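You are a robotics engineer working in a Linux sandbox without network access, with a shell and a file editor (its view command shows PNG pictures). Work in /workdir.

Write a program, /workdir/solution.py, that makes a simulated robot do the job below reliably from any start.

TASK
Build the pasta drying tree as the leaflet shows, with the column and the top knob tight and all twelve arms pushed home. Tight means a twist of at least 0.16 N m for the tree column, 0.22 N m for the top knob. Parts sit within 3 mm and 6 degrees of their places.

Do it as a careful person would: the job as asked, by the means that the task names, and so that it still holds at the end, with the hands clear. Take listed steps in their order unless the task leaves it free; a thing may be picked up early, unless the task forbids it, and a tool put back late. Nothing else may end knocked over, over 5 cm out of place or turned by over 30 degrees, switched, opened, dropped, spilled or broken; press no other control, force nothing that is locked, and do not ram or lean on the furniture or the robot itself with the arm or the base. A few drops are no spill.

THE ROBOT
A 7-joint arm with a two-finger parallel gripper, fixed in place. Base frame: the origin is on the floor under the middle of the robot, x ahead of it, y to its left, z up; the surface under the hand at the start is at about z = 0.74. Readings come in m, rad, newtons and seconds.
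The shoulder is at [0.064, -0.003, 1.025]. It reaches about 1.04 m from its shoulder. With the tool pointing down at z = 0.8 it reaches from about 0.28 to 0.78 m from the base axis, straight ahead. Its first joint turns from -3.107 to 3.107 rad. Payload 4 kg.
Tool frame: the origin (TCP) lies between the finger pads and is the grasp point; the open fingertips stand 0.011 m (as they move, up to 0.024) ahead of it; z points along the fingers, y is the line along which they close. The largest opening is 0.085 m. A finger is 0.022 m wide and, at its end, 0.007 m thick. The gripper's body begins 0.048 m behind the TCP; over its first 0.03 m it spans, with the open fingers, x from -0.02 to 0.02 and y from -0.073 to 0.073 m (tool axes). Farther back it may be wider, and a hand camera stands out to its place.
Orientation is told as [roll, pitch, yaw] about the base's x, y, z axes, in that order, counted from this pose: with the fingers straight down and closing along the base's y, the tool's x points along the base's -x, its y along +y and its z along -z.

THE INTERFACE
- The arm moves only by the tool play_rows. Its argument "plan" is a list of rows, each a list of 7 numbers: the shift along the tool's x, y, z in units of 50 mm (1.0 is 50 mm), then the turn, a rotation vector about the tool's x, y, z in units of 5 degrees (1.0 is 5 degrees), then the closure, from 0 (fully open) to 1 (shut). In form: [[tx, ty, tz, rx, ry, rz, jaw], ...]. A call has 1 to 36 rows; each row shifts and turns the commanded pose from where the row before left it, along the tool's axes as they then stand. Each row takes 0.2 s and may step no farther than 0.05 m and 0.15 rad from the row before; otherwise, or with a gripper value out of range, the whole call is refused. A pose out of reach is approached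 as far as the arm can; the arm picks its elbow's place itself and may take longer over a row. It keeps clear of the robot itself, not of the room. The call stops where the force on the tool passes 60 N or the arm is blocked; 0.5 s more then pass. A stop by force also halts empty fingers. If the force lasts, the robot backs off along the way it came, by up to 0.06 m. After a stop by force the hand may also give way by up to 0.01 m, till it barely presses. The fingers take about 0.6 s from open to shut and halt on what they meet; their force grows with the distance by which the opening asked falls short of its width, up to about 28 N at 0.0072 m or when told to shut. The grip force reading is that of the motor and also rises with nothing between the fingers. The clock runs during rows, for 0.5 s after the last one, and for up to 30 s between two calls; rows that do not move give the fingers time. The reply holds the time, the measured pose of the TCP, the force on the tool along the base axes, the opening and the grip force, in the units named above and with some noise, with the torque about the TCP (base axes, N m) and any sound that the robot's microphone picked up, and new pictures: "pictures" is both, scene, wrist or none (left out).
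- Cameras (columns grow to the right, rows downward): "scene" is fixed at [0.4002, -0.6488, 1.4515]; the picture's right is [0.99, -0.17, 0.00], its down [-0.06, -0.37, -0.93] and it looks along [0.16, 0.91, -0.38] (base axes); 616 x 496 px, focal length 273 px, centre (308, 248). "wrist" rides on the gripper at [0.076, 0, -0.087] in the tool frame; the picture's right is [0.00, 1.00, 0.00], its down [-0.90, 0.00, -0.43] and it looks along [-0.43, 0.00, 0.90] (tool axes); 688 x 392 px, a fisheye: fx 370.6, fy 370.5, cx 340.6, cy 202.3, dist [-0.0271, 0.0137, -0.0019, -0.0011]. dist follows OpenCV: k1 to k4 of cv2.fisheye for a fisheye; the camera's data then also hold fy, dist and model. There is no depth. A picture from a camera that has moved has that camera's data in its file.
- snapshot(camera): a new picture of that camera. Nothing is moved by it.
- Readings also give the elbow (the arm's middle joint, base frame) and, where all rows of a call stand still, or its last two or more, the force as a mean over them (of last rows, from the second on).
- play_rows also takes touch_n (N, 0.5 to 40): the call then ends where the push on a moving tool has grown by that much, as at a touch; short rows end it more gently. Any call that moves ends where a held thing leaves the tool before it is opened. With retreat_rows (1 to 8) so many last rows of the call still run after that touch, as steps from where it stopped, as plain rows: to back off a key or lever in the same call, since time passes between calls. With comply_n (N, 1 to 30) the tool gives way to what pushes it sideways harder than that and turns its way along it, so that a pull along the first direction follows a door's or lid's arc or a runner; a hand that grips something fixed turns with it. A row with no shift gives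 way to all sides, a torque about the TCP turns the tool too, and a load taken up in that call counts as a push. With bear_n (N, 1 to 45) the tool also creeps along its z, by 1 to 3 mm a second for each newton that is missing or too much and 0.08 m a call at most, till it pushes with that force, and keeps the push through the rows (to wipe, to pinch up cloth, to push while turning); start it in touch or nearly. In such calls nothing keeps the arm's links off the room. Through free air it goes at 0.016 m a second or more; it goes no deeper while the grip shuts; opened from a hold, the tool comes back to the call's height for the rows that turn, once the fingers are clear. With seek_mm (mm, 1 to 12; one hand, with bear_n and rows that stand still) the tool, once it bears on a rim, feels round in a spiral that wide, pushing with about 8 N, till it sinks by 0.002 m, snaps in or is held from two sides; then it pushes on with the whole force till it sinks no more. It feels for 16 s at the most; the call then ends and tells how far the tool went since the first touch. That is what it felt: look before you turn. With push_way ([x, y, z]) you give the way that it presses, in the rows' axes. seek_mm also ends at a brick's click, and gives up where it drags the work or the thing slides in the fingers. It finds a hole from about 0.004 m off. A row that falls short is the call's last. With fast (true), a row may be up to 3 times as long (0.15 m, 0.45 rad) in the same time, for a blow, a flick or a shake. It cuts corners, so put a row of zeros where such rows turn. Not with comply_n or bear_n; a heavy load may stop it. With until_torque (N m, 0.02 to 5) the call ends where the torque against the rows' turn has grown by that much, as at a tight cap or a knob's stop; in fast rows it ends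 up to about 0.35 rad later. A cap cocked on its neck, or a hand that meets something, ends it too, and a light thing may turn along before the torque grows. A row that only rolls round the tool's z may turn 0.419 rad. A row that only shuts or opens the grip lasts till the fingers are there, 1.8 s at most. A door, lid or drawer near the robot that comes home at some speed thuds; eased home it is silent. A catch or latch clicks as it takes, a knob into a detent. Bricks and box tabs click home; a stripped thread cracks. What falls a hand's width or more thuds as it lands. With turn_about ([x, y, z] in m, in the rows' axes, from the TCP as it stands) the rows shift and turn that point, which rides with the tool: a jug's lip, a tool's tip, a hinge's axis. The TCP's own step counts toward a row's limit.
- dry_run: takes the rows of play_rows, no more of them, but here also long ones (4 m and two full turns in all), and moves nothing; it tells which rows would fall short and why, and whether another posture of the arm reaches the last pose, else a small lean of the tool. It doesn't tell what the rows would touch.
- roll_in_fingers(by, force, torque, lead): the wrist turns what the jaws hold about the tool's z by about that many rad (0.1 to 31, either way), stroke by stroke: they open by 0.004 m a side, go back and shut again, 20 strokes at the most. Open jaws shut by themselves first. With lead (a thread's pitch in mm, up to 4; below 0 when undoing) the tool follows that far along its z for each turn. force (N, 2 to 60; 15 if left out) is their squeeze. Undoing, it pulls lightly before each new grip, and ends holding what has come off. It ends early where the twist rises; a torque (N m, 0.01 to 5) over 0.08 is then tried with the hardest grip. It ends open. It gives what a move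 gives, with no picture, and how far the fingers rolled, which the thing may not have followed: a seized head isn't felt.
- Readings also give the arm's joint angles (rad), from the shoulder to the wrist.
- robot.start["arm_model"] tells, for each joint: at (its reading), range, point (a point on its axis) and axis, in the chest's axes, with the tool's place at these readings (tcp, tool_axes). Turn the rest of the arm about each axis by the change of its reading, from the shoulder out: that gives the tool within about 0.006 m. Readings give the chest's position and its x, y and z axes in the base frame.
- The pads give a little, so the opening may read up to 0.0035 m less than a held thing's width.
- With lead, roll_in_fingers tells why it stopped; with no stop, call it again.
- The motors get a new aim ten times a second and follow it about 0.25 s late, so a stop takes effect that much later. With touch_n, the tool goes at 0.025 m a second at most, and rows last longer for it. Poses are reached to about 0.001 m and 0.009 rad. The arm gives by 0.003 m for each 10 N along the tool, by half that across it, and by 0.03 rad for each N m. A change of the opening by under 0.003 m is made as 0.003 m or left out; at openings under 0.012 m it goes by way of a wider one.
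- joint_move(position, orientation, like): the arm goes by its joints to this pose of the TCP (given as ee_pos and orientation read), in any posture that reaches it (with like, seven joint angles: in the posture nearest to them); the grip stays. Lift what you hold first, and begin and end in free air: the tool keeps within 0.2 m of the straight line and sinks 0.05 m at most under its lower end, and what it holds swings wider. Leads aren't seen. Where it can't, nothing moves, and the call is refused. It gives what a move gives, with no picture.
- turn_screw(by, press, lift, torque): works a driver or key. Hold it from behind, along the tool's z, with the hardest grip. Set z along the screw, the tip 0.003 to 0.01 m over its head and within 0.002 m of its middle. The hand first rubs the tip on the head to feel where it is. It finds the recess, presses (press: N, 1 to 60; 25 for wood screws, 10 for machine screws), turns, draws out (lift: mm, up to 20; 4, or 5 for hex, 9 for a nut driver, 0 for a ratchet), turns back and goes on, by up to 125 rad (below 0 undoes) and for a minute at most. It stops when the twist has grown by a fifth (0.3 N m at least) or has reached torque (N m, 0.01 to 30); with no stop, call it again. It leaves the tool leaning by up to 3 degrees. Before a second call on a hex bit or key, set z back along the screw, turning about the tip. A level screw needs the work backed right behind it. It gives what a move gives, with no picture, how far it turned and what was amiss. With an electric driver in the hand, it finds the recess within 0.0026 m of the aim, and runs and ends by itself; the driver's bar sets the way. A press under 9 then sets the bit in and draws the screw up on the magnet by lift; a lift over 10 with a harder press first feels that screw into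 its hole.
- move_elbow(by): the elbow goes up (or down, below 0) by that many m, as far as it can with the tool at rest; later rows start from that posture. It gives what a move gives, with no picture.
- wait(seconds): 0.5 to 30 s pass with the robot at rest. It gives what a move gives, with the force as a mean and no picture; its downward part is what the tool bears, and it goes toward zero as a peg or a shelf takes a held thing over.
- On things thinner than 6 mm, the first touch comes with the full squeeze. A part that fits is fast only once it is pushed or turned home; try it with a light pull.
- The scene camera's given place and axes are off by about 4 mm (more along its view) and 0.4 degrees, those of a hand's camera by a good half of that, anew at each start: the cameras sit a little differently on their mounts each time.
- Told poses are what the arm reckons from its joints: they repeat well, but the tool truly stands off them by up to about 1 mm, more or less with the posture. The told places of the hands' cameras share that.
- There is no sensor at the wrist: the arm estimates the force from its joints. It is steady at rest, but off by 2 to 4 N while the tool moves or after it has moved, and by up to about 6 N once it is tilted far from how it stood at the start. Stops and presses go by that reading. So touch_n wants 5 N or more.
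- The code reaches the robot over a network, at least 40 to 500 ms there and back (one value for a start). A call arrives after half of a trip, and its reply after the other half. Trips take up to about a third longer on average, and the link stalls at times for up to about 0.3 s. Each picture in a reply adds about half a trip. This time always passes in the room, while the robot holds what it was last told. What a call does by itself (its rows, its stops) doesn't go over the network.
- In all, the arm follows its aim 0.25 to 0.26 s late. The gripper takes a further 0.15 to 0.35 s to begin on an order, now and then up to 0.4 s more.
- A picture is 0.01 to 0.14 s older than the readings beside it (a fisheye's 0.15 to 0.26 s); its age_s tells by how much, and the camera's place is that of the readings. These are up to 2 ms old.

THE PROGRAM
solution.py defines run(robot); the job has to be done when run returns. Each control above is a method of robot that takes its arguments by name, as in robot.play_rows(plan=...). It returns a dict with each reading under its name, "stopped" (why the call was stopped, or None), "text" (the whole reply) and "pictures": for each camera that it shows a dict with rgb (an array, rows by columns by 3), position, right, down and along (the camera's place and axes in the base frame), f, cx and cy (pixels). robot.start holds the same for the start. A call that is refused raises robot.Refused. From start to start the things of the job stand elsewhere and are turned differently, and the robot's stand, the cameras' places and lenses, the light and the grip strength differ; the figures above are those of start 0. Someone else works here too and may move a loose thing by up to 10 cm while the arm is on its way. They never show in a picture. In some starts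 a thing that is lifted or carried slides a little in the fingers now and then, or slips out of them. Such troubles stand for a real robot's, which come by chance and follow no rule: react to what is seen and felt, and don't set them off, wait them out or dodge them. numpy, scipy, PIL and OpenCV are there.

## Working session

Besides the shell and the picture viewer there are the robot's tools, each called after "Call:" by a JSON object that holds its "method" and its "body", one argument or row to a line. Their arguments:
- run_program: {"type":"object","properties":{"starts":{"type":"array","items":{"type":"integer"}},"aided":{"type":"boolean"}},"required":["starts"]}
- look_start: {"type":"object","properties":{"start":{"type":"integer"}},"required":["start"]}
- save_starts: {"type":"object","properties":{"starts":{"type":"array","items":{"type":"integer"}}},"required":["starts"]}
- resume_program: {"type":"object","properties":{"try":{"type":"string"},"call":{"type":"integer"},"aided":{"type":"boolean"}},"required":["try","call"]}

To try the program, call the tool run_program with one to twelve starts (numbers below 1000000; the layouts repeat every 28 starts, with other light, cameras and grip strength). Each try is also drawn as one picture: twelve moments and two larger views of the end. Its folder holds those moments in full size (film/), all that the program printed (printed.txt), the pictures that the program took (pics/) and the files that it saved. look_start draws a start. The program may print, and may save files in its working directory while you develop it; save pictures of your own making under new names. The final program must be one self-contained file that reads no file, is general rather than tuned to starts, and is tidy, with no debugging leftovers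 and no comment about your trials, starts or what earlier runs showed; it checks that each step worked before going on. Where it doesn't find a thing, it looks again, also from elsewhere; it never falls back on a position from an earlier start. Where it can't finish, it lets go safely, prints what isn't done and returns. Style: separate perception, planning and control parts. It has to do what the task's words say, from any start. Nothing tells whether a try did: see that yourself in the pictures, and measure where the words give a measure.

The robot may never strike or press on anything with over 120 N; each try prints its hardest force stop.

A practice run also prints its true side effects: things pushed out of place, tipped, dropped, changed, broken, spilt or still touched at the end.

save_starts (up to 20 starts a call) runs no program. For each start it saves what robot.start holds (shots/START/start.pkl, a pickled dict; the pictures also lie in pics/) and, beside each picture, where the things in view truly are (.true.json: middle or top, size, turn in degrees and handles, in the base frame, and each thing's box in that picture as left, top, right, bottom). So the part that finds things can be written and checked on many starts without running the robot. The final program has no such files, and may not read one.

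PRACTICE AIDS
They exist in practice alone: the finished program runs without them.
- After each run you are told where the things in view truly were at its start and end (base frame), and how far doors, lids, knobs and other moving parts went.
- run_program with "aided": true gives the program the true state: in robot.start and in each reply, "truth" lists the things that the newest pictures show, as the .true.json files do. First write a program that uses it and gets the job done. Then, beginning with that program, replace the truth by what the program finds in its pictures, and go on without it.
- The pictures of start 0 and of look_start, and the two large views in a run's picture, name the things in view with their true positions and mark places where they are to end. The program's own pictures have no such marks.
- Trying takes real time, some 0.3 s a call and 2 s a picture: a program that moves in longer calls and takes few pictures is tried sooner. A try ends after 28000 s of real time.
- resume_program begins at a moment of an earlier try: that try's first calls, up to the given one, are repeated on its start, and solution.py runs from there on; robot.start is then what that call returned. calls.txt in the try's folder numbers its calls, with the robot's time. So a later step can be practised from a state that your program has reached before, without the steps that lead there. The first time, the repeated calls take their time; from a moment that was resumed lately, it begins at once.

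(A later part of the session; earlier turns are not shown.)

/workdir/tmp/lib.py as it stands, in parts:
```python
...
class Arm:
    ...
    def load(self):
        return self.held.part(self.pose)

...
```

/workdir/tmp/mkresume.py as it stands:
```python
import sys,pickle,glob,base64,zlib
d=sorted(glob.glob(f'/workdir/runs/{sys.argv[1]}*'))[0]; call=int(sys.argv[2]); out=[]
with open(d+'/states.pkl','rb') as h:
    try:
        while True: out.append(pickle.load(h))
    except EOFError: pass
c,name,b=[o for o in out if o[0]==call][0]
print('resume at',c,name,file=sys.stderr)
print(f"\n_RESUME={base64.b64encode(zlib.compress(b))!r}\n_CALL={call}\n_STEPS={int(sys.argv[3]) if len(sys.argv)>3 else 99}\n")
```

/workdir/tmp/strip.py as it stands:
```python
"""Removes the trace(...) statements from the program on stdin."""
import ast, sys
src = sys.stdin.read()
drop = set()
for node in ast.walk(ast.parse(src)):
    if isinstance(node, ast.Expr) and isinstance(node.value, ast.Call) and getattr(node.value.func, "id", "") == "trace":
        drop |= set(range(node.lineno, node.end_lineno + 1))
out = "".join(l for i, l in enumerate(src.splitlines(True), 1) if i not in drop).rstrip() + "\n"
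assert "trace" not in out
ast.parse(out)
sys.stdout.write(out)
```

```bash
cd /workdir; cat src/70_looking.py src/90_job.py
```

```text
# ======================================================================================
# Control: looking
# ======================================================================================

class Eyes:
    """Takes the hand camera to where it is needed and keeps the scene up to date."""

    SWEEP_STEP, LEFTMOST, SWEEP_HEIGHT, SAFE_HEIGHT = np.radians(17), np.radians(125), 1.175, 1.04
    SWEEPS = ((0.52, 0.0, 0.0), (0.44, 0.5, 0.35), (0.56, 0.25, -0.3), (0.38, 0.75, 0.0))
    HOLE_CONTRAST, TREE_MOVED, TREE_TURNED = 0.17, 0.0025, np.radians(3)

    def __init__(self, arm, scene, planner):
        self.arm, self.kin, self.scene, self.planner = arm, arm.kin, scene, planner
        self.camera, self.latest = HandCamera(), None
        self.first_bearing, self.bearings, self.sweeps = self.kin.bearing_of(arm.pose.p), [], 0

    def look(self):
        """A view from where the hand is, without what the held part hides."""
        picture = self.arm.picture()
        if self.camera.table_tint is None:
            self.camera.learn_tint([picture])
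        self.latest = View(self.camera, picture, self.arm.opening)
        return self.latest.without([self.arm.load()] if self.arm.held else [])

    def look_from(self, poses, costs, opening=None):
        """A view from the best of the poses that can be reached."""
        spheres = self.arm.spheres(None if self.arm.held else opening)
        poses = self.planner.best_viewpoints(stack(poses), np.array(costs), spheres, self.arm.posture())
        for pose in poses[:2] + poses[3:40:8]:
            with contextlib.suppress(NoWay):
                self.arm.travel(pose, self.scene.obstacles(), opening)
                return self.look()
        raise NoWay("there is no room to look from")

    def look_at(self, point, side, slant, distance, spread=np.pi, aims=((0.35, 0.0),), opening=None):
        """A view of the point, as nearly as there is room from this side, at this slant and from so far."""
        options = list(itertools.product(
            np.arange(-spread, spread + 0.01, np.pi / 12), (0, -0.15, 0.15, -0.35), (0, 0.04, 0.09, 0.16), aims))
        poses = [aimed_at(point, side + a, slant + b, distance + c, *aim) for a, b, c, aim in options]
        return self.look_from(poses, [abs(a) + 1.5 * abs(b) + 5 * c for a, b, c, _ in options], opening)

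    def look_down_on(self, point, turn, distance):
        """A view from straight above, with the camera on this side as seen from the robot."""
        options = list(itertools.product(np.radians(np.arange(-150, 151, 15)), (0.3, 0.15, 0.45), (0, 0.05, 0.12, 0.2)))
        poses = [aimed_at(point, self.kin.bearing_of(point) + a, 0.0, distance + c, b) for a, b, c in options]
        return self.look_from(poses, [abs(a - turn) + abs(b - 0.3) + 8 * c for a, b, c in options], MAX_OPENING)

    def look_across(self, part):
        """Two views of a part on the table, one from either side of it; flatter ones if it lies far off."""
        across, aims = bearing(part.pose.axis) + np.pi / 2, ((0.3, 0.0), (0.3, 0.4), (0.3, -0.4))
        slant = 0.4 + 0.5 * ramp(self.kin.range_of(part.middle), 0.83, 0.9)
        return [self.look_at(part.middle, across + turn, slant, 0.22, aims=aims, opening=MAX_OPENING / 2)
                for turn in (0, np.pi)]

    # ---- the table

    def station(self, at, distance, twist, height):
        return holding(CAMERA_PLACE, at_height(self.kin.shoulder + distance * heading(at), height),
                       tool_axes(at - np.pi / 2 + twist))

    def first_sweep(self):
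        """Views along an arc over the table: to the left, then to the right, as far as the table goes."""
        arm, pictures = self.arm, {}
        arm.move(Pose(at_height(arm.pose.p, max(arm.pose.p[2], self.SAFE_HEIGHT + 0.06)), arm.pose.R))
        distance, _, twist = self.SWEEPS[0]
        for steps, ahead in ((range(8), (0.45, 2.0)), (range(-1, -8, -1), (-1.0, 0.08))):
            for at in np.minimum(self.first_bearing + self.SWEEP_STEP * np.array(steps), self.LEFTMOST):
                try:
                    arm.travel(self.station(at, distance, twist, self.SWEEP_HEIGHT), [Wall(self.SAFE_HEIGHT * UP, UP)])
                except NoWay:
                    break
                view = self.look()
                pictures[at] = view.picture
                seen = wrap(self.kin.bearing_of(table_points([view], self.kin.shoulder)) - at)
                if np.sum((seen > ahead[0]) & (seen < ahead[1])) < 200 or at == self.LEFTMOST:
                    break
        if not pictures:
            raise Trouble("there is no way to look over the table")
        self.bearings = list(pictures)
        self.camera.learn_tint(pictures.values())
        return [View(self.camera, picture, MAX_OPENING) for picture in pictures.values()]

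    def sweep(self):
        """Views along the arc again, each time from somewhere else."""
        self.sweeps += 1
        distance, phase, twist = self.SWEEPS[self.sweeps % len(self.SWEEPS)]
        height = max([self.SWEEP_HEIGHT] + [part.reversed().p[2] + 0.14 for part in self.scene.mounted])
        bearings, views = np.minimum(np.sort(self.bearings) + (phase - 0.5) * self.SWEEP_STEP, self.LEFTMOST), []
        options = list(itertools.product((0, 0.06), (0, 0.05)))
        for at in bearings[::1 if self.kin.bearing_of(self.arm.pose.p) < bearings.mean() else -1]:
            with contextlib.suppress(NoWay):
                poses = [self.station(at, distance - less, twist, height + rise) for less, rise in options]
                views.append(self.look_from(poses, [8 * (less + rise) for less, rise in options], MAX_OPENING))
        if not views:
            raise Trouble("there is no way to look over the table")
        return views

    def survey(self):
        """Finds the table and all that is on it, and the camera's mounting error."""
        scene, views = self.scene, self.first_sweep()
        scene.table = find_table(views, scene.shoulder)
        scene.leaflet = find_leaflet(views, scene.table)
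        scene.racks = find_racks([view.without(scene.screens()) for view in views], scene.table)
        finder = Finder(views, scene)
        bases = finder.standing(BASE)
        if not (bases and finder.standing(COLUMN)):
            views += self.sweep()
        self.calibrate(bases[:1] + finder.standing(HUB)[:3], views)
        self.take_stock(views)
        views += [self.look_down_on(scene.base.middle, turn, distance)
                  for turn, distance in ((-2.2, 0.33), (-1.6, 0.22), (0.0, 0.22), (1.6, 0.22), (2.2, 0.33))]
        self.calibrate([scene.base] + scene.of_kind(HUB) + scene.of_kind(SPACER), views)
        self.take_stock(views)

    def calibrate(self, parts, views):
        fit = OutlineFit(parts, [sliding(0.01)] * len(parts), views, calibrate=True)
        fit.run(0.012)
        fit.run(0.004)

    def take_stock(self, views):
        """Finds the racks, the base, the tree on it and the parts that are still loose."""
        scene = self.scene
        scene.racks = find_racks([view.without(scene.screens()) for view in views], scene.table) or scene.racks
        bases = Finder(views, replace(scene, mounted=[])).standing(BASE, 0.35 if scene.mounted else 0.6)
        if not scene.mounted:
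            if not bases:
                raise Lost("the base was not found")
            scene.base = bases[0]
        else:
            moved = bases and level_distance(bases[0].middle, scene.base.middle) > 0.004
            if moved:
                scene.move_tree(bases[0].middle - scene.base.middle)
            self.check_tree()
            if any(moved or not arm.support for arm in scene.built(ARM)):
                self.inspect_arms()
        scene.loose = []
        for kind, count in KIT.items():
            if left := count - len(scene.built(kind)) - bool(self.arm.held and self.arm.held.kind is kind):
                scene.loose += sorted(Finder(views, scene).all_of(kind, left), key=scene.trust, reverse=True)[:left]
        trace("stock", ' '.join(f"{part.kind.name[0]}{part.support:.2f}" + ('' if part.plumb or part.kind is ARM else f'{part.middle.round(3)}{part.pose.axis.round(2)}') for part in scene.loose))

    # ---- single parts

    def refit(self, part, views):
        """A better estimate of a loose part, which takes its place in the scene.

        A part that the views do not show is looked at again from both sides, and then has to show clearly.
        """
        better = self.seen_again(part, views, 0.4)
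        with contextlib.suppress(NoWay):
            better = better or self.seen_again(part, self.look_across(part), 0.6)
        if better is None:
            self.scene.misses.append(part.middle)
            raise Lost(f"the {part.kind.name} is no longer where it was seen")
        trace("refit", part.kind.name, better.support, (better.middle - part.middle) * 1e3, better.middle)
        self.scene.loose[self.scene.loose.index(part)] = better
        return better

    def seen_again(self, part, views, least):
        """A loose part as the views show it near its place with at least this support, or None."""
        views = [view.without([thing for thing in self.scene.mounted if thing.middle[2] > part.middle[2]])
                 for view in views]
        if part.kind is KNOB or not (part.plumb or part.kind is ARM):
            part = likeliest_rest(part, views, self.scene.ground(part.core().mean(0)))
        if part.plumb:
            shift = sighted(part, views, 0.5)
            return None if shift is None else replace(part, pose=part.pose.shifted(shift))
        found = seen_lying(part, views)
        trace("   lying", found.support)
        return None if found.support < least or part.kind is ARM and self.scene.is_rail(found) else found

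    def hole_turn(self, hub, views):
        """The turn that brings the hub's x onto one of its holes, or None if they are not seen."""
        turn, contrast = hole_yaw(hub, views)
        trace("   yaw", np.degrees(turn), contrast, np.degrees(bearing(hub.pose.R[:, 0]) + turn) % 90)
        return turn if contrast > self.HOLE_CONTRAST else None

    def check_held(self):
        """Takes the pose of the part in the hand from the latest view; it has to sit about as it was taken."""
        arm, expected = self.arm, self.arm.load()
        sitting = expected.kind is ARM and sitting_in_hand(expected, arm.pose, self.latest, self.scene.woodwork())
        found = sitting or seen_in_hand(expected, arm.pose, self.latest)
        trace("held", found.kind.name, support(expected, [self.latest]), found.support, "foot",
              expected.pose.local(found.pose.p) @ expected.pose.R.T @ arm.pose.R * 1e3, "tip",
              np.degrees(turn_vector(found.pose.R @ expected.pose.R.T) @ arm.pose.R[:, 1]), arm.opening * 1e3)
        if sitting or found.support > 0.33:
            arm.held = Held(found.kind, found.pose.inverse() @ arm.pose)
        slipped = not sitting if found.kind is ARM else arm.load().pose.gap(expected.pose)[0] > 0.007
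        if slipped or not arm.grips(found.kind):
            raise BadGrip(f"the {found.kind.name} has shifted in the fingers")

    # ---- the tree

    def past_arms(self, view):
        """The view without the arms that may hide a part of the trunk."""
        towards = unit(at_height(view.pose.p - self.scene.base.pose.p, 0))
        return view.without([arm for arm in self.scene.built(ARM) if arm.pose.axis @ towards > -0.35])

    def track(self, part, view):
        """Shifts the tree to where the view shows this part of it; returns how far, infinite if it is not seen."""
        shift = sighted(part, [self.past_arms(view)], 0.45, 0.7)
        if shift is None:
            return np.inf
        self.scene.move_tree(shift)
        return np.linalg.norm(shift)

    def trunk(self):
        """What is known to stand on the axis of the tree, as one part."""
        parts = [part for part in self.scene.built(COLUMN, HUB, SPACER) if part.support]
        return stacked(parts) if parts else self.scene.base

    def check_tree(self):
        """Looks from two sides for where the tree stands, for its last part and for the holes of its hubs.

        Returns whether the holes of all hubs were seen.
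        """
        scene, hubs, last = self.scene, self.scene.built(HUB), self.scene.built(COLUMN, HUB, SPACER, KNOB)[-1]
        point = scene.on_axis(min(last.pose.p[2], stack_height(1)) + 0.014 + 0.04 * (last.kind is COLUMN))
        views = [self.look_at(point, bearing(self.arm.pose.world(CAMERA_PLACE) - point), 1.0, 0.21)]
        views.append(self.look_at(point, bearing(views[0].pose.p - point) - np.copysign(1.3, self.arm.posture()[5]),
                                  1.0, 0.21))
        views = [self.past_arms(view) for view in views]
        shift = sighted(self.trunk(), views, 0.5)
        if shift is None:
            raise Lost("the tree is no longer where it was seen")
        scene.move_tree(shift)
        trace("tree", shift * 1e3, scene.base.pose.p)
        if not last.support:
            last.support = float(sighted(last, views, 0.33) is not None)
            scene.mounted = [part for part in scene.mounted if part is not last or last.support]
        turns = {hub: turn for hub in scene.built(HUB) if (turn := self.hole_turn(hub, views)) is not None}
        self.turn_hubs(turns)
        return len(turns) == len(hubs)

    def turn_hubs(self, turns):
        """Takes over measured turns of hubs; hubs that the knob locks can only turn with the whole tree."""
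        common = np.median(list(turns.values())) if turns and self.scene.built(KNOB) else 0.0
        common *= abs(common) > self.TREE_TURNED
        self.scene.move_tree(turn=common)
        for hub, turn in turns.items():
            hub.pose = hub.pose @ spin(turn - common)

    def confirm(self, part):
        """Checks that a part that was put on the axis of the tree is there."""
        if not part.support:
            view = self.look()
            part.support = float(sighted(part, [view], 0.4) is not None)
            if not part.support or self.track(self.trunk(), view) > self.TREE_MOVED:
                self.check_tree()
        if not part.support:
            raise Lost(f"the {part.kind.name} is not on the tree")

    def sight_post(self, post, in_doubt):
        """Looks past the held part at the base or the rod below; returns whether the hand had to go elsewhere."""
        view = self.look()
        self.check_held()
        moved = self.track(post, view.without(self.scene.built(HUB, SPACER)))
        if post.kind is BASE and moved == np.inf:
            raise Lost("the base is no longer where it was seen")
        if post.kind is BASE or moved <= self.TREE_MOVED and not in_doubt:
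            return False
        self.check_tree()
        return True

    def measure_hole(self, hub, way):
        """Looks past the held arm at the hole that faces this way; returns its pose as it is seen."""
        aims = list(itertools.product((0.55, 0.35), (-0.3, 0.3)))
        self.look_at(hub.middle + HUB.radius * way, bearing(way), 0.92, 0.22, np.pi / 4, aims)
        self.check_held()
        view = self.past_arms(self.latest.without([self.arm.load()]))
        if self.track(self.trunk(), view) > self.TREE_MOVED:
            self.check_tree()
        offset = hole_offset(hub, max(hole_poses(hub.pose), key=lambda hole: hole.axis @ way).axis, view)
        if offset is None:
            self.check_tree()
        turn, rise = offset or (0.0, 0.0)
        hole = max(self.scene.free_holes(hub), key=lambda hole: hole.axis @ way)
        if abs(turn) > self.TREE_TURNED:
            self.scene.move_tree(turn=turn)
        return hole.turned(hub.middle, turn * UP).shifted(rise * UP)

    def hanging_in(self, hole, views):
        """The arm that the views show in this hole, or None."""
        core = self.scene.built(HUB, SPACER, KNOB)
        arm = seen_in_hole(hole, [view.without(core) for view in views])
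        trace("   hanging", arm.support, self.scene.protrusion(arm) * 1e3, np.degrees(np.arcsin(-arm.pose.axis[2])),
              np.degrees(wrap(bearing(arm.pose.axis) - bearing(hole.axis))))
        return arm if arm.support > 0.3 else None

    def inspect_arms(self):
        """Looks down on all four sides of the tree and takes the arms as they are seen in their holes."""
        scene, hubs = self.scene, self.scene.built(HUB)
        views = [self.look_down_on(hole.advanced(0.11).p, wrap(self.arm.posture()[5]), 0.27)
                 for hole in hole_poses(hubs[1].pose)]
        shift = sighted(self.trunk(), [self.past_arms(view.without(scene.built(KNOB))) for view in views], 0.4)
        if shift is not None:
            scene.move_tree(shift)
        arms = [self.hanging_in(hole, views) for hub in hubs for hole in hole_poses(hub.pose)]
        scene.mounted = scene.built(COLUMN, HUB, SPACER, KNOB) + [arm for arm in arms if arm]


# ======================================================================================
# The job
# ======================================================================================

class Job:
    """The steps of the leaflet. Each can be begun again after trouble."""

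    LEVELS = ("bottom", "middle", "top")
    ATTEMPTS, YAW_TOLERANCE, DRAG_TOLERANCE = 10, np.radians(3), np.radians(4)

    def __init__(self, robot):
        self.arm = Arm(robot)
        self.scene = Scene(self.arm.kin.shoulder)
        self.planner = GraspPlanner(self.arm.kin, self.scene)
        self.eyes = Eyes(self.arm, self.scene, self.planner)
        self.hands = Hands(self.arm, self.eyes)
        self.left = list(self.steps())

    def steps(self):
        yield "looking over the table", self.eyes.survey
        yield "setting the column on its stud", self.set_column
        yield "screwing the column tight", self.screw_column
        for level, name in enumerate(self.LEVELS):
            yield f"fitting the {name} hub", functools.partial(self.fit_hub, level)
            yield f"fitting the {name} spacer", functools.partial(self.fit_spacer, level)
        yield "staggering the hubs", self.stagger_hubs
        yield "setting the knob on the rod", self.set_knob
        yield "screwing the knob down", self.seat_knob
        yield "screwing the knob tight", self.screw_knob
        yield "making room at the arms", self.free_arms
        for (level, name), count in itertools.product(enumerate(self.LEVELS), range(1, 5)):
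            yield f"fitting arm {count} of the {name} hub", functools.partial(self.fit_arms, level, count)
        yield "checking that all arms are home", self.check_arms

    def work(self):
        """Does the steps in their order, up to one that keeps failing."""
        while self.left and self.persist(*self.left[0]):
            del self.left[0]

    def persist(self, name, step):
        trace("STEP", name)
        trouble = None
        for attempt in range(self.ATTEMPTS):
            try:
                if trouble and self.scene.base:
                    self.recover(trouble, thorough=attempt > 1 and attempt % 2 == 0)
                step()
                return True
            except Trouble as error:
                trouble = error
            except (ValueError, IndexError) as error:
                trouble = Lost(f"the pictures gave too little to compute with ({error})")
            print(f"Trouble while {name}: {trouble}.")
            trace("TROUBLE", trouble)
        return False

    def recover(self, trouble, thorough):
        """Gives up a bad grip, and looks over the table again if something is not in its place."""
        if self.arm.held and isinstance(trouble, BadGrip):
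            self.hands.put_aside()
        if thorough or isinstance(trouble, Lost):
            self.eyes.take_stock(self.eyes.sweep())
        if self.arm.held and thorough:
            self.hands.put_aside()

    def stand_clear(self):
        """Puts down what is still held and takes the hand up and away from the tree."""
        arm = self.arm
        with contextlib.suppress(Trouble):
            if arm.held:
                self.hands.put_aside()
        with contextlib.suppress(Trouble):
            if self.scene.base and arm.pose.p[2] < stack_height(3) + 0.07:
                self.eyes.look_down_on(self.scene.on_axis(stack_height(3)), wrap(arm.posture()[5]), 0.25)

    def rod(self):
        return Part(ROD, upright(self.scene.on_axis(stack_height(0))))

    def set_column(self):
        if not self.scene.built(COLUMN):
            self.hands.mount(COLUMN, self.scene.base, TABLE_Z + BASE.length - FREE_DROP)
        self.eyes.confirm(self.scene.built(COLUMN)[0])

    def screw_column(self):
        self.screw_tight(self.hands.screw_column, self.scene.built(COLUMN)[0])

    def screw_tight(self, screw, part):
        if not any(screw(part) for _ in range(4)):
            raise Trouble(f"the {part.kind.name} does not get tight")
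        self.eyes.check_tree()

    def fit_hub(self, level):
        hubs = self.scene.built(HUB)
        if len(hubs) == level:
            yaw = bearing(hubs[-1].pose.R[:, 0]) + HUB_STAGGER if hubs else self.planner.first_hub_yaw()
            self.hands.mount(HUB, self.rod(), stack_height(level), yaw)
        hub = self.scene.built(HUB)[level]
        self.eyes.confirm(hub)
        if (turn := self.eyes.hole_turn(hub, [self.eyes.latest])) is not None:
            self.eyes.turn_hubs({hub: turn})

    def fit_spacer(self, level):
        if len(self.scene.built(SPACER)) == level:
            self.hands.mount(SPACER, self.rod(), stack_height(level) + HUB.length)
        self.eyes.confirm(self.scene.built(SPACER)[level])

    def stagger_errors(self):
        """How far each hub is turned off its place, counted from the bottom one."""
        yaws = np.array([bearing(hub.pose.R[:, 0]) for hub in self.scene.built(HUB)])
        return wrap(yaws - yaws[0] - HUB_STAGGER * np.arange(3), np.pi / 2)

    def stagger_hubs(self):
        """Turns the upper hubs until each stands 30 degrees on from the one below."""
        for _ in range(6):
            if not self.eyes.check_tree():
                raise Trouble("the holes of a hub are not seen")
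            errors = self.stagger_errors()
            if np.ptp(errors) < self.YAW_TOLERANCE:
                return
            wrong = 1 if abs(errors[1]) > self.YAW_TOLERANCE / 2 else 2
            self.hands.turn_hub(self.scene.built(HUB)[wrong], -errors[wrong])
        raise Trouble("the hubs do not stay staggered")

    def set_knob(self):
        if not self.scene.built(KNOB):
            self.hands.mount(KNOB, self.rod(), stack_height(0) + ROD.length - FREE_DROP)
        self.eyes.confirm(self.scene.built(KNOB)[0])

    def seat_knob(self):
        """Screws the knob down lightly; if it drags a hub round as it lands, it is eased to set that right."""
        knob = self.scene.built(KNOB)[0]
        for _ in range(3):
            self.hands.seat_knob(knob)
            self.eyes.check_tree()
            if np.ptp(self.stagger_errors()) < self.DRAG_TOLERANCE:
                break
            self.hands.ease_knob(knob)
            self.stagger_hubs()

    def screw_knob(self):
        self.screw_tight(self.hands.screw_knob, self.scene.built(KNOB)[0])

    def free_arms(self):
        """Pushes out the arms that lie cornered, while the tree is still slim; what fails is left for later."""
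        for _ in range(3):
            cornered = [arm for arm in self.scene.of_kind(ARM)
                        if self.scene.trust(arm) > 0.6 and self.planner.cornered(arm)]
            if not cornered:
                break
            try:
                self.hands.shove(max(cornered, key=self.scene.trust))
            except Trouble as trouble:
                print(f"Trouble while making room at an arm: {trouble}.")
                trace("TROUBLE", trouble)
                self.eyes.take_stock(self.eyes.sweep())

    def fit_arms(self, level, count):
        hub = self.scene.built(HUB)[level]
        while len(self.scene.arms_of(hub)) < count:
            self.hands.plug_in(hub)
            for _ in range(2):
                if standing_out := self.scene.standing_out(2 * PROTRUSION):
                    self.hands.push_home(standing_out[0])

    def check_arms(self):
        """Looks at all arms; fits those that are missing and pushes home those that stand out, at first even barely."""
        for allowed in PROTRUSION * np.r_[0.65, 0.65, np.ones(10)]:
            self.eyes.inspect_arms()
            if standing_out := self.scene.standing_out(allowed):
                self.hands.push_home(standing_out[0])
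            elif len(self.scene.built(ARM)) == KIT[ARM]:
                return
            for level in range(3):
                self.fit_arms(level, 4)
        raise Trouble("not all arms stay home")


def run(robot):
    job = Job(robot)
    try:
        job.work()
    finally:
        job.stand_clear()
        print("Not done: " + "; ".join(name for name, _ in job.left) + "." if job.left else "The tree is built.")
```

```bash
cd /workdir; ls runs/080_start640/pics | tail -16; sed -n '/^519/,$p' runs/080_start640/calls.txt | head -3; python3 - <<'E'
from PIL import Image
import glob, json
fs=sorted(glob.glob('runs/080_start640/pics/*_wrist.png'))[-6:]
W=Image.new('RGB',(688*3,392*2))
for i,f in enumerate(fs):
    W.paste(Image.open(f),((i%3)*688,(i//3)*392)); print(f, json.load(open(f[:-4]+'.json')))
W.save('tmp/o.png')
E
ls runs/080_start640/film; cat build.sh; cat exp/trace.py
```

```text
549_wrist.json
549_wrist.png
551_wrist.json
551_wrist.png
564_wrist.json
564_wrist.png
567_wrist.json
567_wrist.png
569_wrist.json
569_wrist.png
574_wrist.json
574_wrist.png
577_wrist.json
577_wrist.png
580_wrist.json
580_wrist.png
519 1313.1 s play_rows
520 1314.3 s play_rows
521 1316.1 s play_rows
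runs/080_start640/pics/564_wrist.png {'position': [0.5339, 0.126, 1.1335], 'right': [0.8562, -0.5167, -0.0014], 'down': [-0.4124, -0.6849, 0.6006], 'along': [-0.3112, -0.5137, -0.7996], 'f': 370.6, 'cx': 340.6, 'cy': 202.3, 'fy': 370.5, 'dist': [-0.0271, 0.0137, -0.0019, -0.0011], 'model': 'fisheye', 'age_s': 0.214}
runs/080_start640/pics/567_wrist.png {'position': [0.3187, -0.4855, 0.8966], 'right': [-0.9943, 0.0413, -0.0983], 'down': [-0.0506, 0.629, 0.7757], 'along': [0.0938, 0.7763, -0.6234], 'f': 370.6, 'cx': 340.6, 'cy': 202.3, 'fy': 370.5, 'dist': [-0.0271, 0.0137, -0.0019, -0.0011], 'model': 'fisheye', 'age_s': 0.204}
runs/080_start640/pics/569_wrist.png {'position': [0.4081, -0.4891, 0.8858], 'right': [-0.9942, 0.0419, -0.0985], 'down': [-0.0503, 0.6294, 0.7754], 'along': [0.0944, 0.776, -0.6237], 'f': 370.6, 'cx': 340.6, 'cy': 202.3, 'fy': 370.5, 'dist': [-0.0271, 0.0137, -0.0019, -0.0011], 'model': 'fisheye', 'age_s': 0.213}
runs/080_start640/pics/574_wrist.png {'position': [0.4161, -0.4535, 0.8741], 'right': [-0.9939, 0.0503, -0.0975], 'down': [-0.0444, 0.6285, 0.7765], 'along': [0.1003, 0.7763, -0.6224], 'f': 370.6, 'cx': 340.6, 'cy': 202.3, 'fy': 370.5, 'dist': [-0.0271, 0.0137, -0.0019, -0.0011], 'model': 'fisheye', 'age_s': 0.205}
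runs/080_start640/pics/577_wrist.png {'position': [0.2577, 0.0646, 1.1284], 'right': [0.7975, 0.6033, 0.0066], 'down': [0.3327, -0.4489, 0.8294], 'along': [0.5033, -0.6592, -0.5587], 'f': 370.6, 'cx': 340.6, 'cy': 202.3, 'fy': 370.5, 'dist': [-0.0271, 0.0137, -0.0019, -0.0011], 'model': 'fisheye', 'age_s': 0.19}
runs/080_start640/pics/580_wrist.png {'position': [0.4331, -0.0377, 1.2788], 'right': [0.9943, -0.1067, -0.003], 'down': [-0.1008, -0.9486, 0.3002], 'along': [-0.0348, -0.2982, -0.9539], 'f': 370.6, 'cx': 340.6, 'cy': 202.3, 'fy': 370.5, 'dist': [-0.0271, 0.0137, -0.0019, -0.0011], 'model': 'fisheye', 'age_s': 0.196}
00_0s.png
01_27s.png
02_63s.png
03_99s.png
04_279s.png
05_349s.png
06_436s.png
07_545s.png
08_759s.png
09_936s.png
10_1153s.png
11_1352s.png
#!/bin/bash
# usage: build.sh [debug|final|resume RUN CALL [STEPS] [exp.py]|experiment.py]
cd /workdir
case "$1" in
 final) cat src/[0-9]*.py | python3 tmp/strip.py > solution.py;;
 debug|"") cat src/[0-9]*.py exp/trace.py > solution.py;;
 resume) (cat src/[0-9]*.py $5; python3 tmp/mkresume.py $2 $3 $4; cat exp/trace.py) > solution.py;;
 *) cat src/[0-9]*.py "$@" exp/trace.py > solution.py;;
esac
python3 -c "import ast;ast.parse(open('/workdir/solution.py').read())"
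(cat src/[0-9]*.py; echo; echo "def trace(*a): print(*[np.round(v,4) if isinstance(v,(float,np.ndarray)) else v for v in a])") > tmp/lib.py


import os, pickle, io, sys, time as _time
np.set_printoptions(precision=4, suppress=True, linewidth=250)
_S = dict(robot=None, calls=0, time=0, truth=None, job=None, cpu=0.0, last=None)
class _P(pickle.Pickler):
    def persistent_id(s, o):
        if isinstance(o, type) and globals().get(o.__name__) is o and o.__module__ == Pose.__module__: return ('c', o.__name__)
        if isinstance(o, Kind) and globals().get(o.name.upper()) is o: return ('c', o.name.upper())
def _state():
    j = _S['job']
    if j is None: return None
    b = io.BytesIO(); e = j.eyes
    _P(b).dump(dict(scene=e.scene, camera=e.camera, kin=e.kin, bearings=e.bearings, held=e.arm.held, aim=e.arm.aim, closure=e.arm.closure, left=len(j.left), sweeps=e.sweeps))
    return b.getvalue()
def trace(*a):
    def f(v):
        if isinstance(v, (float, np.floating)): return f"{v:.2f}"
        if isinstance(v, np.ndarray): return str(np.round(v, 4 if v.size and np.abs(v).max() < 1.3 and a[0] in ('refit', 'tree', 'rolled') else 1))
        return str(v)[:600]
    with open('trace.txt', 'a') as o: o.write(f"[{_S['calls']} {_S['time']:.0f}s c{_S['cpu']:.0f}] " + ' '.join(map(f, a)) + '\n')
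    if a[0] in ('STEP', 'TROUBLE'):
        with open('states.pkl', 'ab') as o: pickle.dump((_S['calls'], str(a[1]), _state()), o)
class _Spy:
    def __init__(s, r): s.r = r; s.start = r.start; s.Refused = r.Refused
    def __getattr__(s, n):
        def call(**k):
            before = _state() if k.get('pictures') else None
            if _S['last'] is not None: _S['cpu'] += _time.process_time() - _S['last']
            r = getattr(s.r, n)(**k); _S['calls'] += 1; _S['time'] = r['time']
            if r.get('truth'): _S.setdefault('recent', []).append(r['truth'])
            odd = [l.split(';')[0] for l in r['text'].split('\n') if l.split(':')[0] not in ('stops so far','time','ee_pos','orientation','force','ft_torque','width','grip_force','joint angles','elbow','chest position','chest axes','truth','mean force','joints allow a turn about the tool\'s z of') and not l.startswith('picture') and l.strip() and not (n == 'roll_in_fingers' and l.split(':')[0] in ('fingers rolled', 'strokes')) and not (n == 'move_elbow' and l.startswith('out of reach')) and 'torque grew' not in l and 'changed by as much' not in l]
            if odd: trace('   !', n, ' | '.join(odd))
            with open('calls.pkl', 'ab') as o:
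                pickle.dump(dict(n=n, i=_S['calls'], k={a: b for a, b in k.items() if a != 'plan'}, rows=len(k.get('plan', ())), r={a: b for a, b in r.items() if a != 'pictures'}, state=before, pic={a: b for a, b in r['pictures']['wrist'].items() if a != 'rgb'} if r.get('pictures') else None), o)
            _S['last'] = _time.process_time()
            return r
        return call
_init = Job.__init__
def _new(self, robot):
    st = None
    if '_RESUME' in globals():
        import base64, zlib
        class _U(pickle.Unpickler):
            def persistent_load(s, pid): return globals()[pid[1]]
        st = _U(io.BytesIO(zlib.decompress(base64.b64decode(_RESUME)))).load()
        Kinematics.__init__ = lambda k, start: k.__dict__.update(st['kin'].__dict__)
    _init(self, robot); _S['job'] = self
    if st:
        self.scene.__dict__.update(st['scene'].__dict__)
        self.eyes.camera, self.eyes.bearings, self.eyes.sweeps = st['camera'], st['bearings'], st['sweeps']
        self.arm.held, self.arm.aim, self.arm.closure = st['held'], st['aim'], st['closure']
        self.left = self.left[-st['left']:][:_STEPS]; _S['calls'] = _CALL
Job.__init__ = _new
_run = run
def run(robot):
    _run(_Spy(robot))
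```

```bash
cd /workdir; cat src/00_head.py src/10_geometry.py
```

```text
"""Builds the pasta drying tree of the leaflet.

Order of the leaflet: column on the marble base; three times a hub and a spacer, each hub
turned 30 degrees further anticlockwise; the top knob; four arms per hub, from the bottom up.

Parts of this file: dimensions, geometry, perception, planning, control, the job.
All lengths are in metres, angles in radians, and places in the robot's base frame.
"""
import contextlib
import copy
import functools
import itertools
from dataclasses import dataclass, field, replace

import cv2
import numpy as np
from scipy import ndimage
from scipy.spatial.transform import Rotation

# ======================================================================================
# Dimensions
# ======================================================================================


@dataclass(frozen=True)
class Kind:
    """A kind of part. All are round about their own z axis, which starts at their foot."""
    name: str
    colour: str
    profile: tuple          # (height, radius) along the outline of the coloured portion
    blocks: tuple           # (from, to, radius) of the cylinders that enclose the whole part
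    grip_width: float = 0.0
    reversible: bool = False
    slope: float = 0.0      # how its axis rises when it lies on its side

    @property
    def length(self):
        return self.blocks[-1][1]

    @property
    def radius(self):
        return max(block[2] for block in self.blocks)


BASE = Kind("base", "white", ((0.021, 0.085), (0.024, 0.082)), ((0, 0.024, 0.085), (0.024, 0.038, 0.005)))
COLUMN = Kind("column", "wood",
              ((0, 0.026), (0.008, 0.026), (0.022, 0.015), (0.108, 0.015), (0.116, 0.02), (0.12, 0.02)),
              ((0, 0.02, 0.026), (0.02, 0.11, 0.015), (0.11, 0.12, 0.02), (0.12, 0.28, 0.004)), 0.030, False, -0.06)
ROD = Kind("rod", "usable", ((0, 0.004), (0.16, 0.004)), ((0, 0.16, 0.004),), 0.008)
HUB = Kind("hub", "brown", ((0, 0.028), (0.028, 0.028)), ((0, 0.028, 0.028),), 0.056, True)
SPACER = Kind("spacer", "wood", ((0, 0.014), (0.02, 0.014)), ((0, 0.02, 0.014),), 0.028, True)
KNOB = Kind("knob", "green",
            ((0, 0.012), (0.008, 0.012), (0.012, 0.0154), (0.018, 0.0175), (0.024, 0.0175), (0.030, 0.0154),
             (0.035, 0.011), (0.039, 0.003)), ((0, 0.039, 0.018),), 0.034)
ARM = Kind("arm", "wood", ((0, 0.0045), (0.0015, 0.006), (0.1585, 0.006), (0.16, 0.0045)),
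           ((0, 0.16, 0.006),), 0.012, True)

KIT = {COLUMN: 1, HUB: 3, SPACER: 3, KNOB: 1, ARM: 12}

TABLE_Z = 0.74
BASE_HEIGHT, SHOULDER_HEIGHT = 0.024, 0.12
HOLE_RADIUS, HOLE_BOTTOM = 0.0066, 0.0095
ARM_BEARING = 0.0125        # over what length a hole bears an arm that is home
KNOB_CENTRE, THREAD_PITCH = 0.021, 0.00125
FREE_DROP = 0.0085          # how far the column and the knob go over their screws before the threads meet
PROTRUSION = 0.0024         # how far an arm may be seen to stand out and still count as home
HUB_STAGGER, ARM_DROOP = np.radians(30), np.radians(3.5)
COLUMN_TORQUE, KNOB_TORQUE = 0.16, 0.22
RACK_LENGTH, RACK_WIDTH, RACK_HEIGHT, RACK_FLOOR, RAIL_OFFSET = 0.26, 0.12, 0.022, 0.006, 0.052
LEAFLET_WIDTH, LEAFLET_HEIGHT, LEAFLET_LEAN = 0.42, 0.30, 0.33

MAX_OPENING, PAD_WIDTH, PAD_CENTRE, SET_DOWN_GAP = 0.0853, 0.022, 0.018, 0.005
CAMERA_PLACE = np.array([0.076, 0.0, -0.087])
CAMERA_REACH = np.radians(52.5)     # how far off the tool's z the hand camera sees, past the fingers

UP = np.array([0.0, 0.0, 1.0])
TOOL_DOWN = np.diag([-1.0, 1.0, -1.0])
FELL_SHORT = "it fell short"
TORQUE_MET = "torque"       # the word in the reason of every stop at a torque that was asked for


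class Trouble(Exception):
    """A step did not work; the message says what was seen or felt."""


class NoWay(Trouble):
    """A pose cannot be reached."""


class Lost(Trouble):
    """A thing is not where it was last seen."""


class BadGrip(Trouble):
    """The part in the hand cannot be fitted as it is held."""


# ======================================================================================
# Geometry
# ======================================================================================

def unit(v):
    v = np.asarray(v, float)
    return v / np.maximum(np.linalg.norm(v, axis=-1, keepdims=True), 1e-12)


def dot(a, b):
    return np.sum(a * b, axis=-1)


def ramp(x, low, high):
    """0 up to low and 1 from high on; high may be the smaller one."""
    return np.clip((x - low) / (high - low), 0, 1)


def wrap(angle, period=2 * np.pi):
    return (np.asarray(angle) + period / 2) % period - period / 2


def heading(angle):
    """Level unit vector(s) at this angle from the x axis."""
    angle = np.asarray(angle, float)
    return np.stack([np.cos(angle), np.sin(angle), np.zeros_like(angle)], -1)


def bearing(v):
    return np.arctan2(v[..., 1], v[..., 0])


def at_height(point, z):
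    return np.array([point[0], point[1], z], float)


def level_distance(a, b):
    return np.hypot(a[..., 0] - b[..., 0], a[..., 1] - b[..., 1])


def about(axis, angle):
    """Rotation matrix, or stack of them, about the coordinate axis 0, 1 or 2."""
    angle = np.asarray(angle, float)
    i, j = (axis + 1) % 3, (axis + 2) % 3
    m = np.zeros(angle.shape + (3, 3))
    m[..., axis, axis] = 1.0
    m[..., i, i] = m[..., j, j] = np.cos(angle)
    m[..., j, i] = np.sin(angle)
    m[..., i, j] = -np.sin(angle)
    return m


def turn_matrix(rotvec):
    return Rotation.from_rotvec(rotvec).as_matrix()


def turn_vector(matrix):
    return Rotation.from_matrix(matrix).as_rotvec()


def axes_along(direction):
    """Axes whose z is this direction and whose y is level."""
    return about(2, bearing(direction)) @ about(1, np.arccos(np.clip(unit(direction)[2], -1, 1)))


def tool_axes(camera_side, lean=0.0):
    """Axes of the downward tool with the hand camera towards the bearing camera_side.

    A positive lean moves the wrist to the camera's side.
    """
    return about(2, camera_side) @ about(1, lean) @ about(0, np.pi)


@dataclass
class Pose:
    """A place and axes (columns); both may be stacks."""
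    p: np.ndarray
    R: np.ndarray

    def __matmul__(self, other):
        return Pose(self.p + (self.R @ other.p[..., None])[..., 0], self.R @ other.R)

    def __getitem__(self, index):
        return Pose(self.p[index], self.R[index])

    def inverse(self):
        back = np.swapaxes(self.R, -1, -2)
        return Pose(-(back @ self.p[..., None])[..., 0], back)

    @property
    def axis(self):
        return self.R[..., 2]

    def world(self, local):
        return self.p + np.asarray(local) @ self.R.T

    def local(self, point):
        return (np.asarray(point) - self.p) @ self.R

    def shifted(self, by):
        return Pose(self.p + by, self.R)

    def advanced(self, distance):
        """Shifted along its own z."""
        return self.shifted(distance * self.axis)

    def turned(self, centre, rotvec):
        m = turn_matrix(rotvec)
        return Pose(centre + m @ (self.p - centre), m @ self.R)

    def towards(self, other, fraction):
        step = turn_vector(other.R @ self.R.T)
        return Pose(self.p + fraction * (other.p - self.p), turn_matrix(fraction * step) @ self.R)

    def gap(self, other):
        return (float(np.linalg.norm(other.p - self.p)),
                float(np.linalg.norm(turn_vector(other.R @ self.R.T))))


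def upright(place, yaw=0.0):
    return Pose(np.asarray(place, float), about(2, yaw))


def spin(angle):
    """The pure turn(s) about z."""
    return Pose(np.zeros(np.shape(angle) + (3,)), about(2, angle))


def stack(poses):
    return Pose(np.array([s.p for s in poses]), np.array([s.R for s in poses]))


def holding(local, point, R):
    """The pose with axes R that brings its point local to point."""
    return Pose(np.asarray(point) - R @ np.asarray(local), R)


def carried(poses, spheres):
    """Where a stack of poses takes these points or spheres."""
    return poses.p[..., None, :] + spheres[:, :3] @ np.swapaxes(poses.R, -1, -2)


def cylinder_distance(local, low, high, radius):
    radial = np.hypot(local[..., 0], local[..., 1]) - radius
    axial = np.abs(local[..., 2] - (low + high) / 2) - (high - low) / 2
    return np.hypot(np.maximum(radial, 0), np.maximum(axial, 0)) + np.minimum(np.maximum(radial, axial), 0)


@dataclass(eq=False)
class Part:
    """A part with the pose of its foot; support is the share of its outline that was seen."""
    kind: Kind
    pose: Pose
    support: float = 0.0

    @property
    def middle(self):
        return self.pose.advanced(self.kind.length / 2).p

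    @property
    def standing(self):
        return self.pose.axis[2] > 0.9

    @property
    def plumb(self):
        return self.pose.axis[2] > 0.9999

    def reversed(self):
        return self.pose @ Pose(self.kind.length * UP, about(0, np.pi))

    def core(self):
        """Points along the axis of the coloured portion."""
        return self.pose.world(np.outer(np.linspace(0.1, 0.9, 7) * self.kind.profile[-1][0], UP))

    def distance(self, pts):
        local = self.pose.local(pts)
        return np.min([cylinder_distance(local, *block) for block in self.kind.blocks], axis=0)

    def hulls(self):
        """Sets of points whose convex hulls enclose the part."""
        round_ = heading(np.linspace(0, 2 * np.pi, 12, endpoint=False))
        return [self.pose.world(np.vstack([(radius + 0.003) * round_ + z * UP for z in np.linspace(low, high, 4)]))
                for low, high, radius in self.kind.blocks]

    def spheres(self):
        """Rows of (x, y, z, radius) that enclose the part."""
        rows = []
        for low, high, radius in self.kind.blocks:
            inset = min(radius, high - low) / 2
            heights = np.linspace(low + inset, high - inset, int((high - low) / max(radius, 0.008) / 1.5) + 1)
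            rows += [(*self.pose.advanced(z).p, radius) for z in heights]
        return np.array(rows)


def lying(kind, ground, yaw):
    """A part on its side, with the middle of its coloured portion over this point of the ground."""
    heights, radii = np.array(kind.profile).T
    centre = heights[-1] / 2
    rise = np.max(radii * np.cos(kind.slope) - (heights - centre) * np.sin(kind.slope))
    return Part(kind, holding(centre * UP, ground + rise * UP, axes_along(heading(yaw) + np.tan(kind.slope) * UP)))


def stacked(parts):
    """One part with the outline of these parts, which stand one on the other."""
    foot = parts[0].pose.p
    profile = [(z + part.pose.p[2] - foot[2], radius) for part in parts for z, radius in part.kind.profile]
    profile = tuple((z + 1e-5 * i, radius) for i, (z, radius) in enumerate(profile))
    return Part(Kind("tree", "timber", profile, ((0, profile[-1][0], HUB.radius),)), upright(foot))


def stack_height(level):
    """The height of the foot of a hub; for level 3 that of the knob."""
    return TABLE_Z + BASE_HEIGHT + SHOULDER_HEIGHT + level * (HUB.length + SPACER.length)


def hole_poses(hub_pose):
    """The poses of level arms that are fully in the four holes of a hub."""
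    ways = heading(bearing(hub_pose.R[:, 0]) + np.arange(4) * np.pi / 2)
    return [Pose(hub_pose.advanced(HUB.length / 2).p + HOLE_BOTTOM * way, axes_along(way)) for way in ways]


def mouth_of(hole):
    return hole.advanced(HUB.radius - HOLE_BOTTOM).p


def hanging(hole, out=0.0, swing=0.0):
    """An arm in the hole with this pose; the further it stands out, the more it droops. It may be swung aside."""
    droop = ARM_DROOP * ARM_BEARING / (ARM_BEARING - out)
    return Part(ARM, hole.advanced(out).turned(mouth_of(hole), droop * np.cross(UP, hole.axis) + swing * UP))


@dataclass(eq=False)
class Box:
    pose: Pose
    half: np.ndarray

    def distance(self, pts):
        d = np.abs(self.pose.local(pts)) - self.half
        return np.linalg.norm(np.maximum(d, 0), axis=-1) + np.minimum(d.max(-1), 0)

    def hulls(self):
        return [self.pose.world(self.half * list(itertools.product(np.linspace(-1, 1, 5), repeat=3)))]

    def covers(self, pts, margin=0.0):
        """Whether the points lie over or under this upright box, widened by the margin."""
        return np.all(np.abs(self.pose.local(pts)[..., :2]) < self.half[:2] + margin, axis=-1)


@dataclass(eq=False)
class Wall:
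    """Everything behind a plane."""
    point: np.ndarray
    normal: np.ndarray

    def distance(self, pts):
        return (pts - self.point) @ self.normal


def fingertip_reach(opening):
    """How far the fingertips stand ahead of the TCP; the fingers swing on 57.5 mm links."""
    return float(np.sqrt(0.0575 ** 2 - (opening / 2 - 0.0057) ** 2)) - 0.033
```

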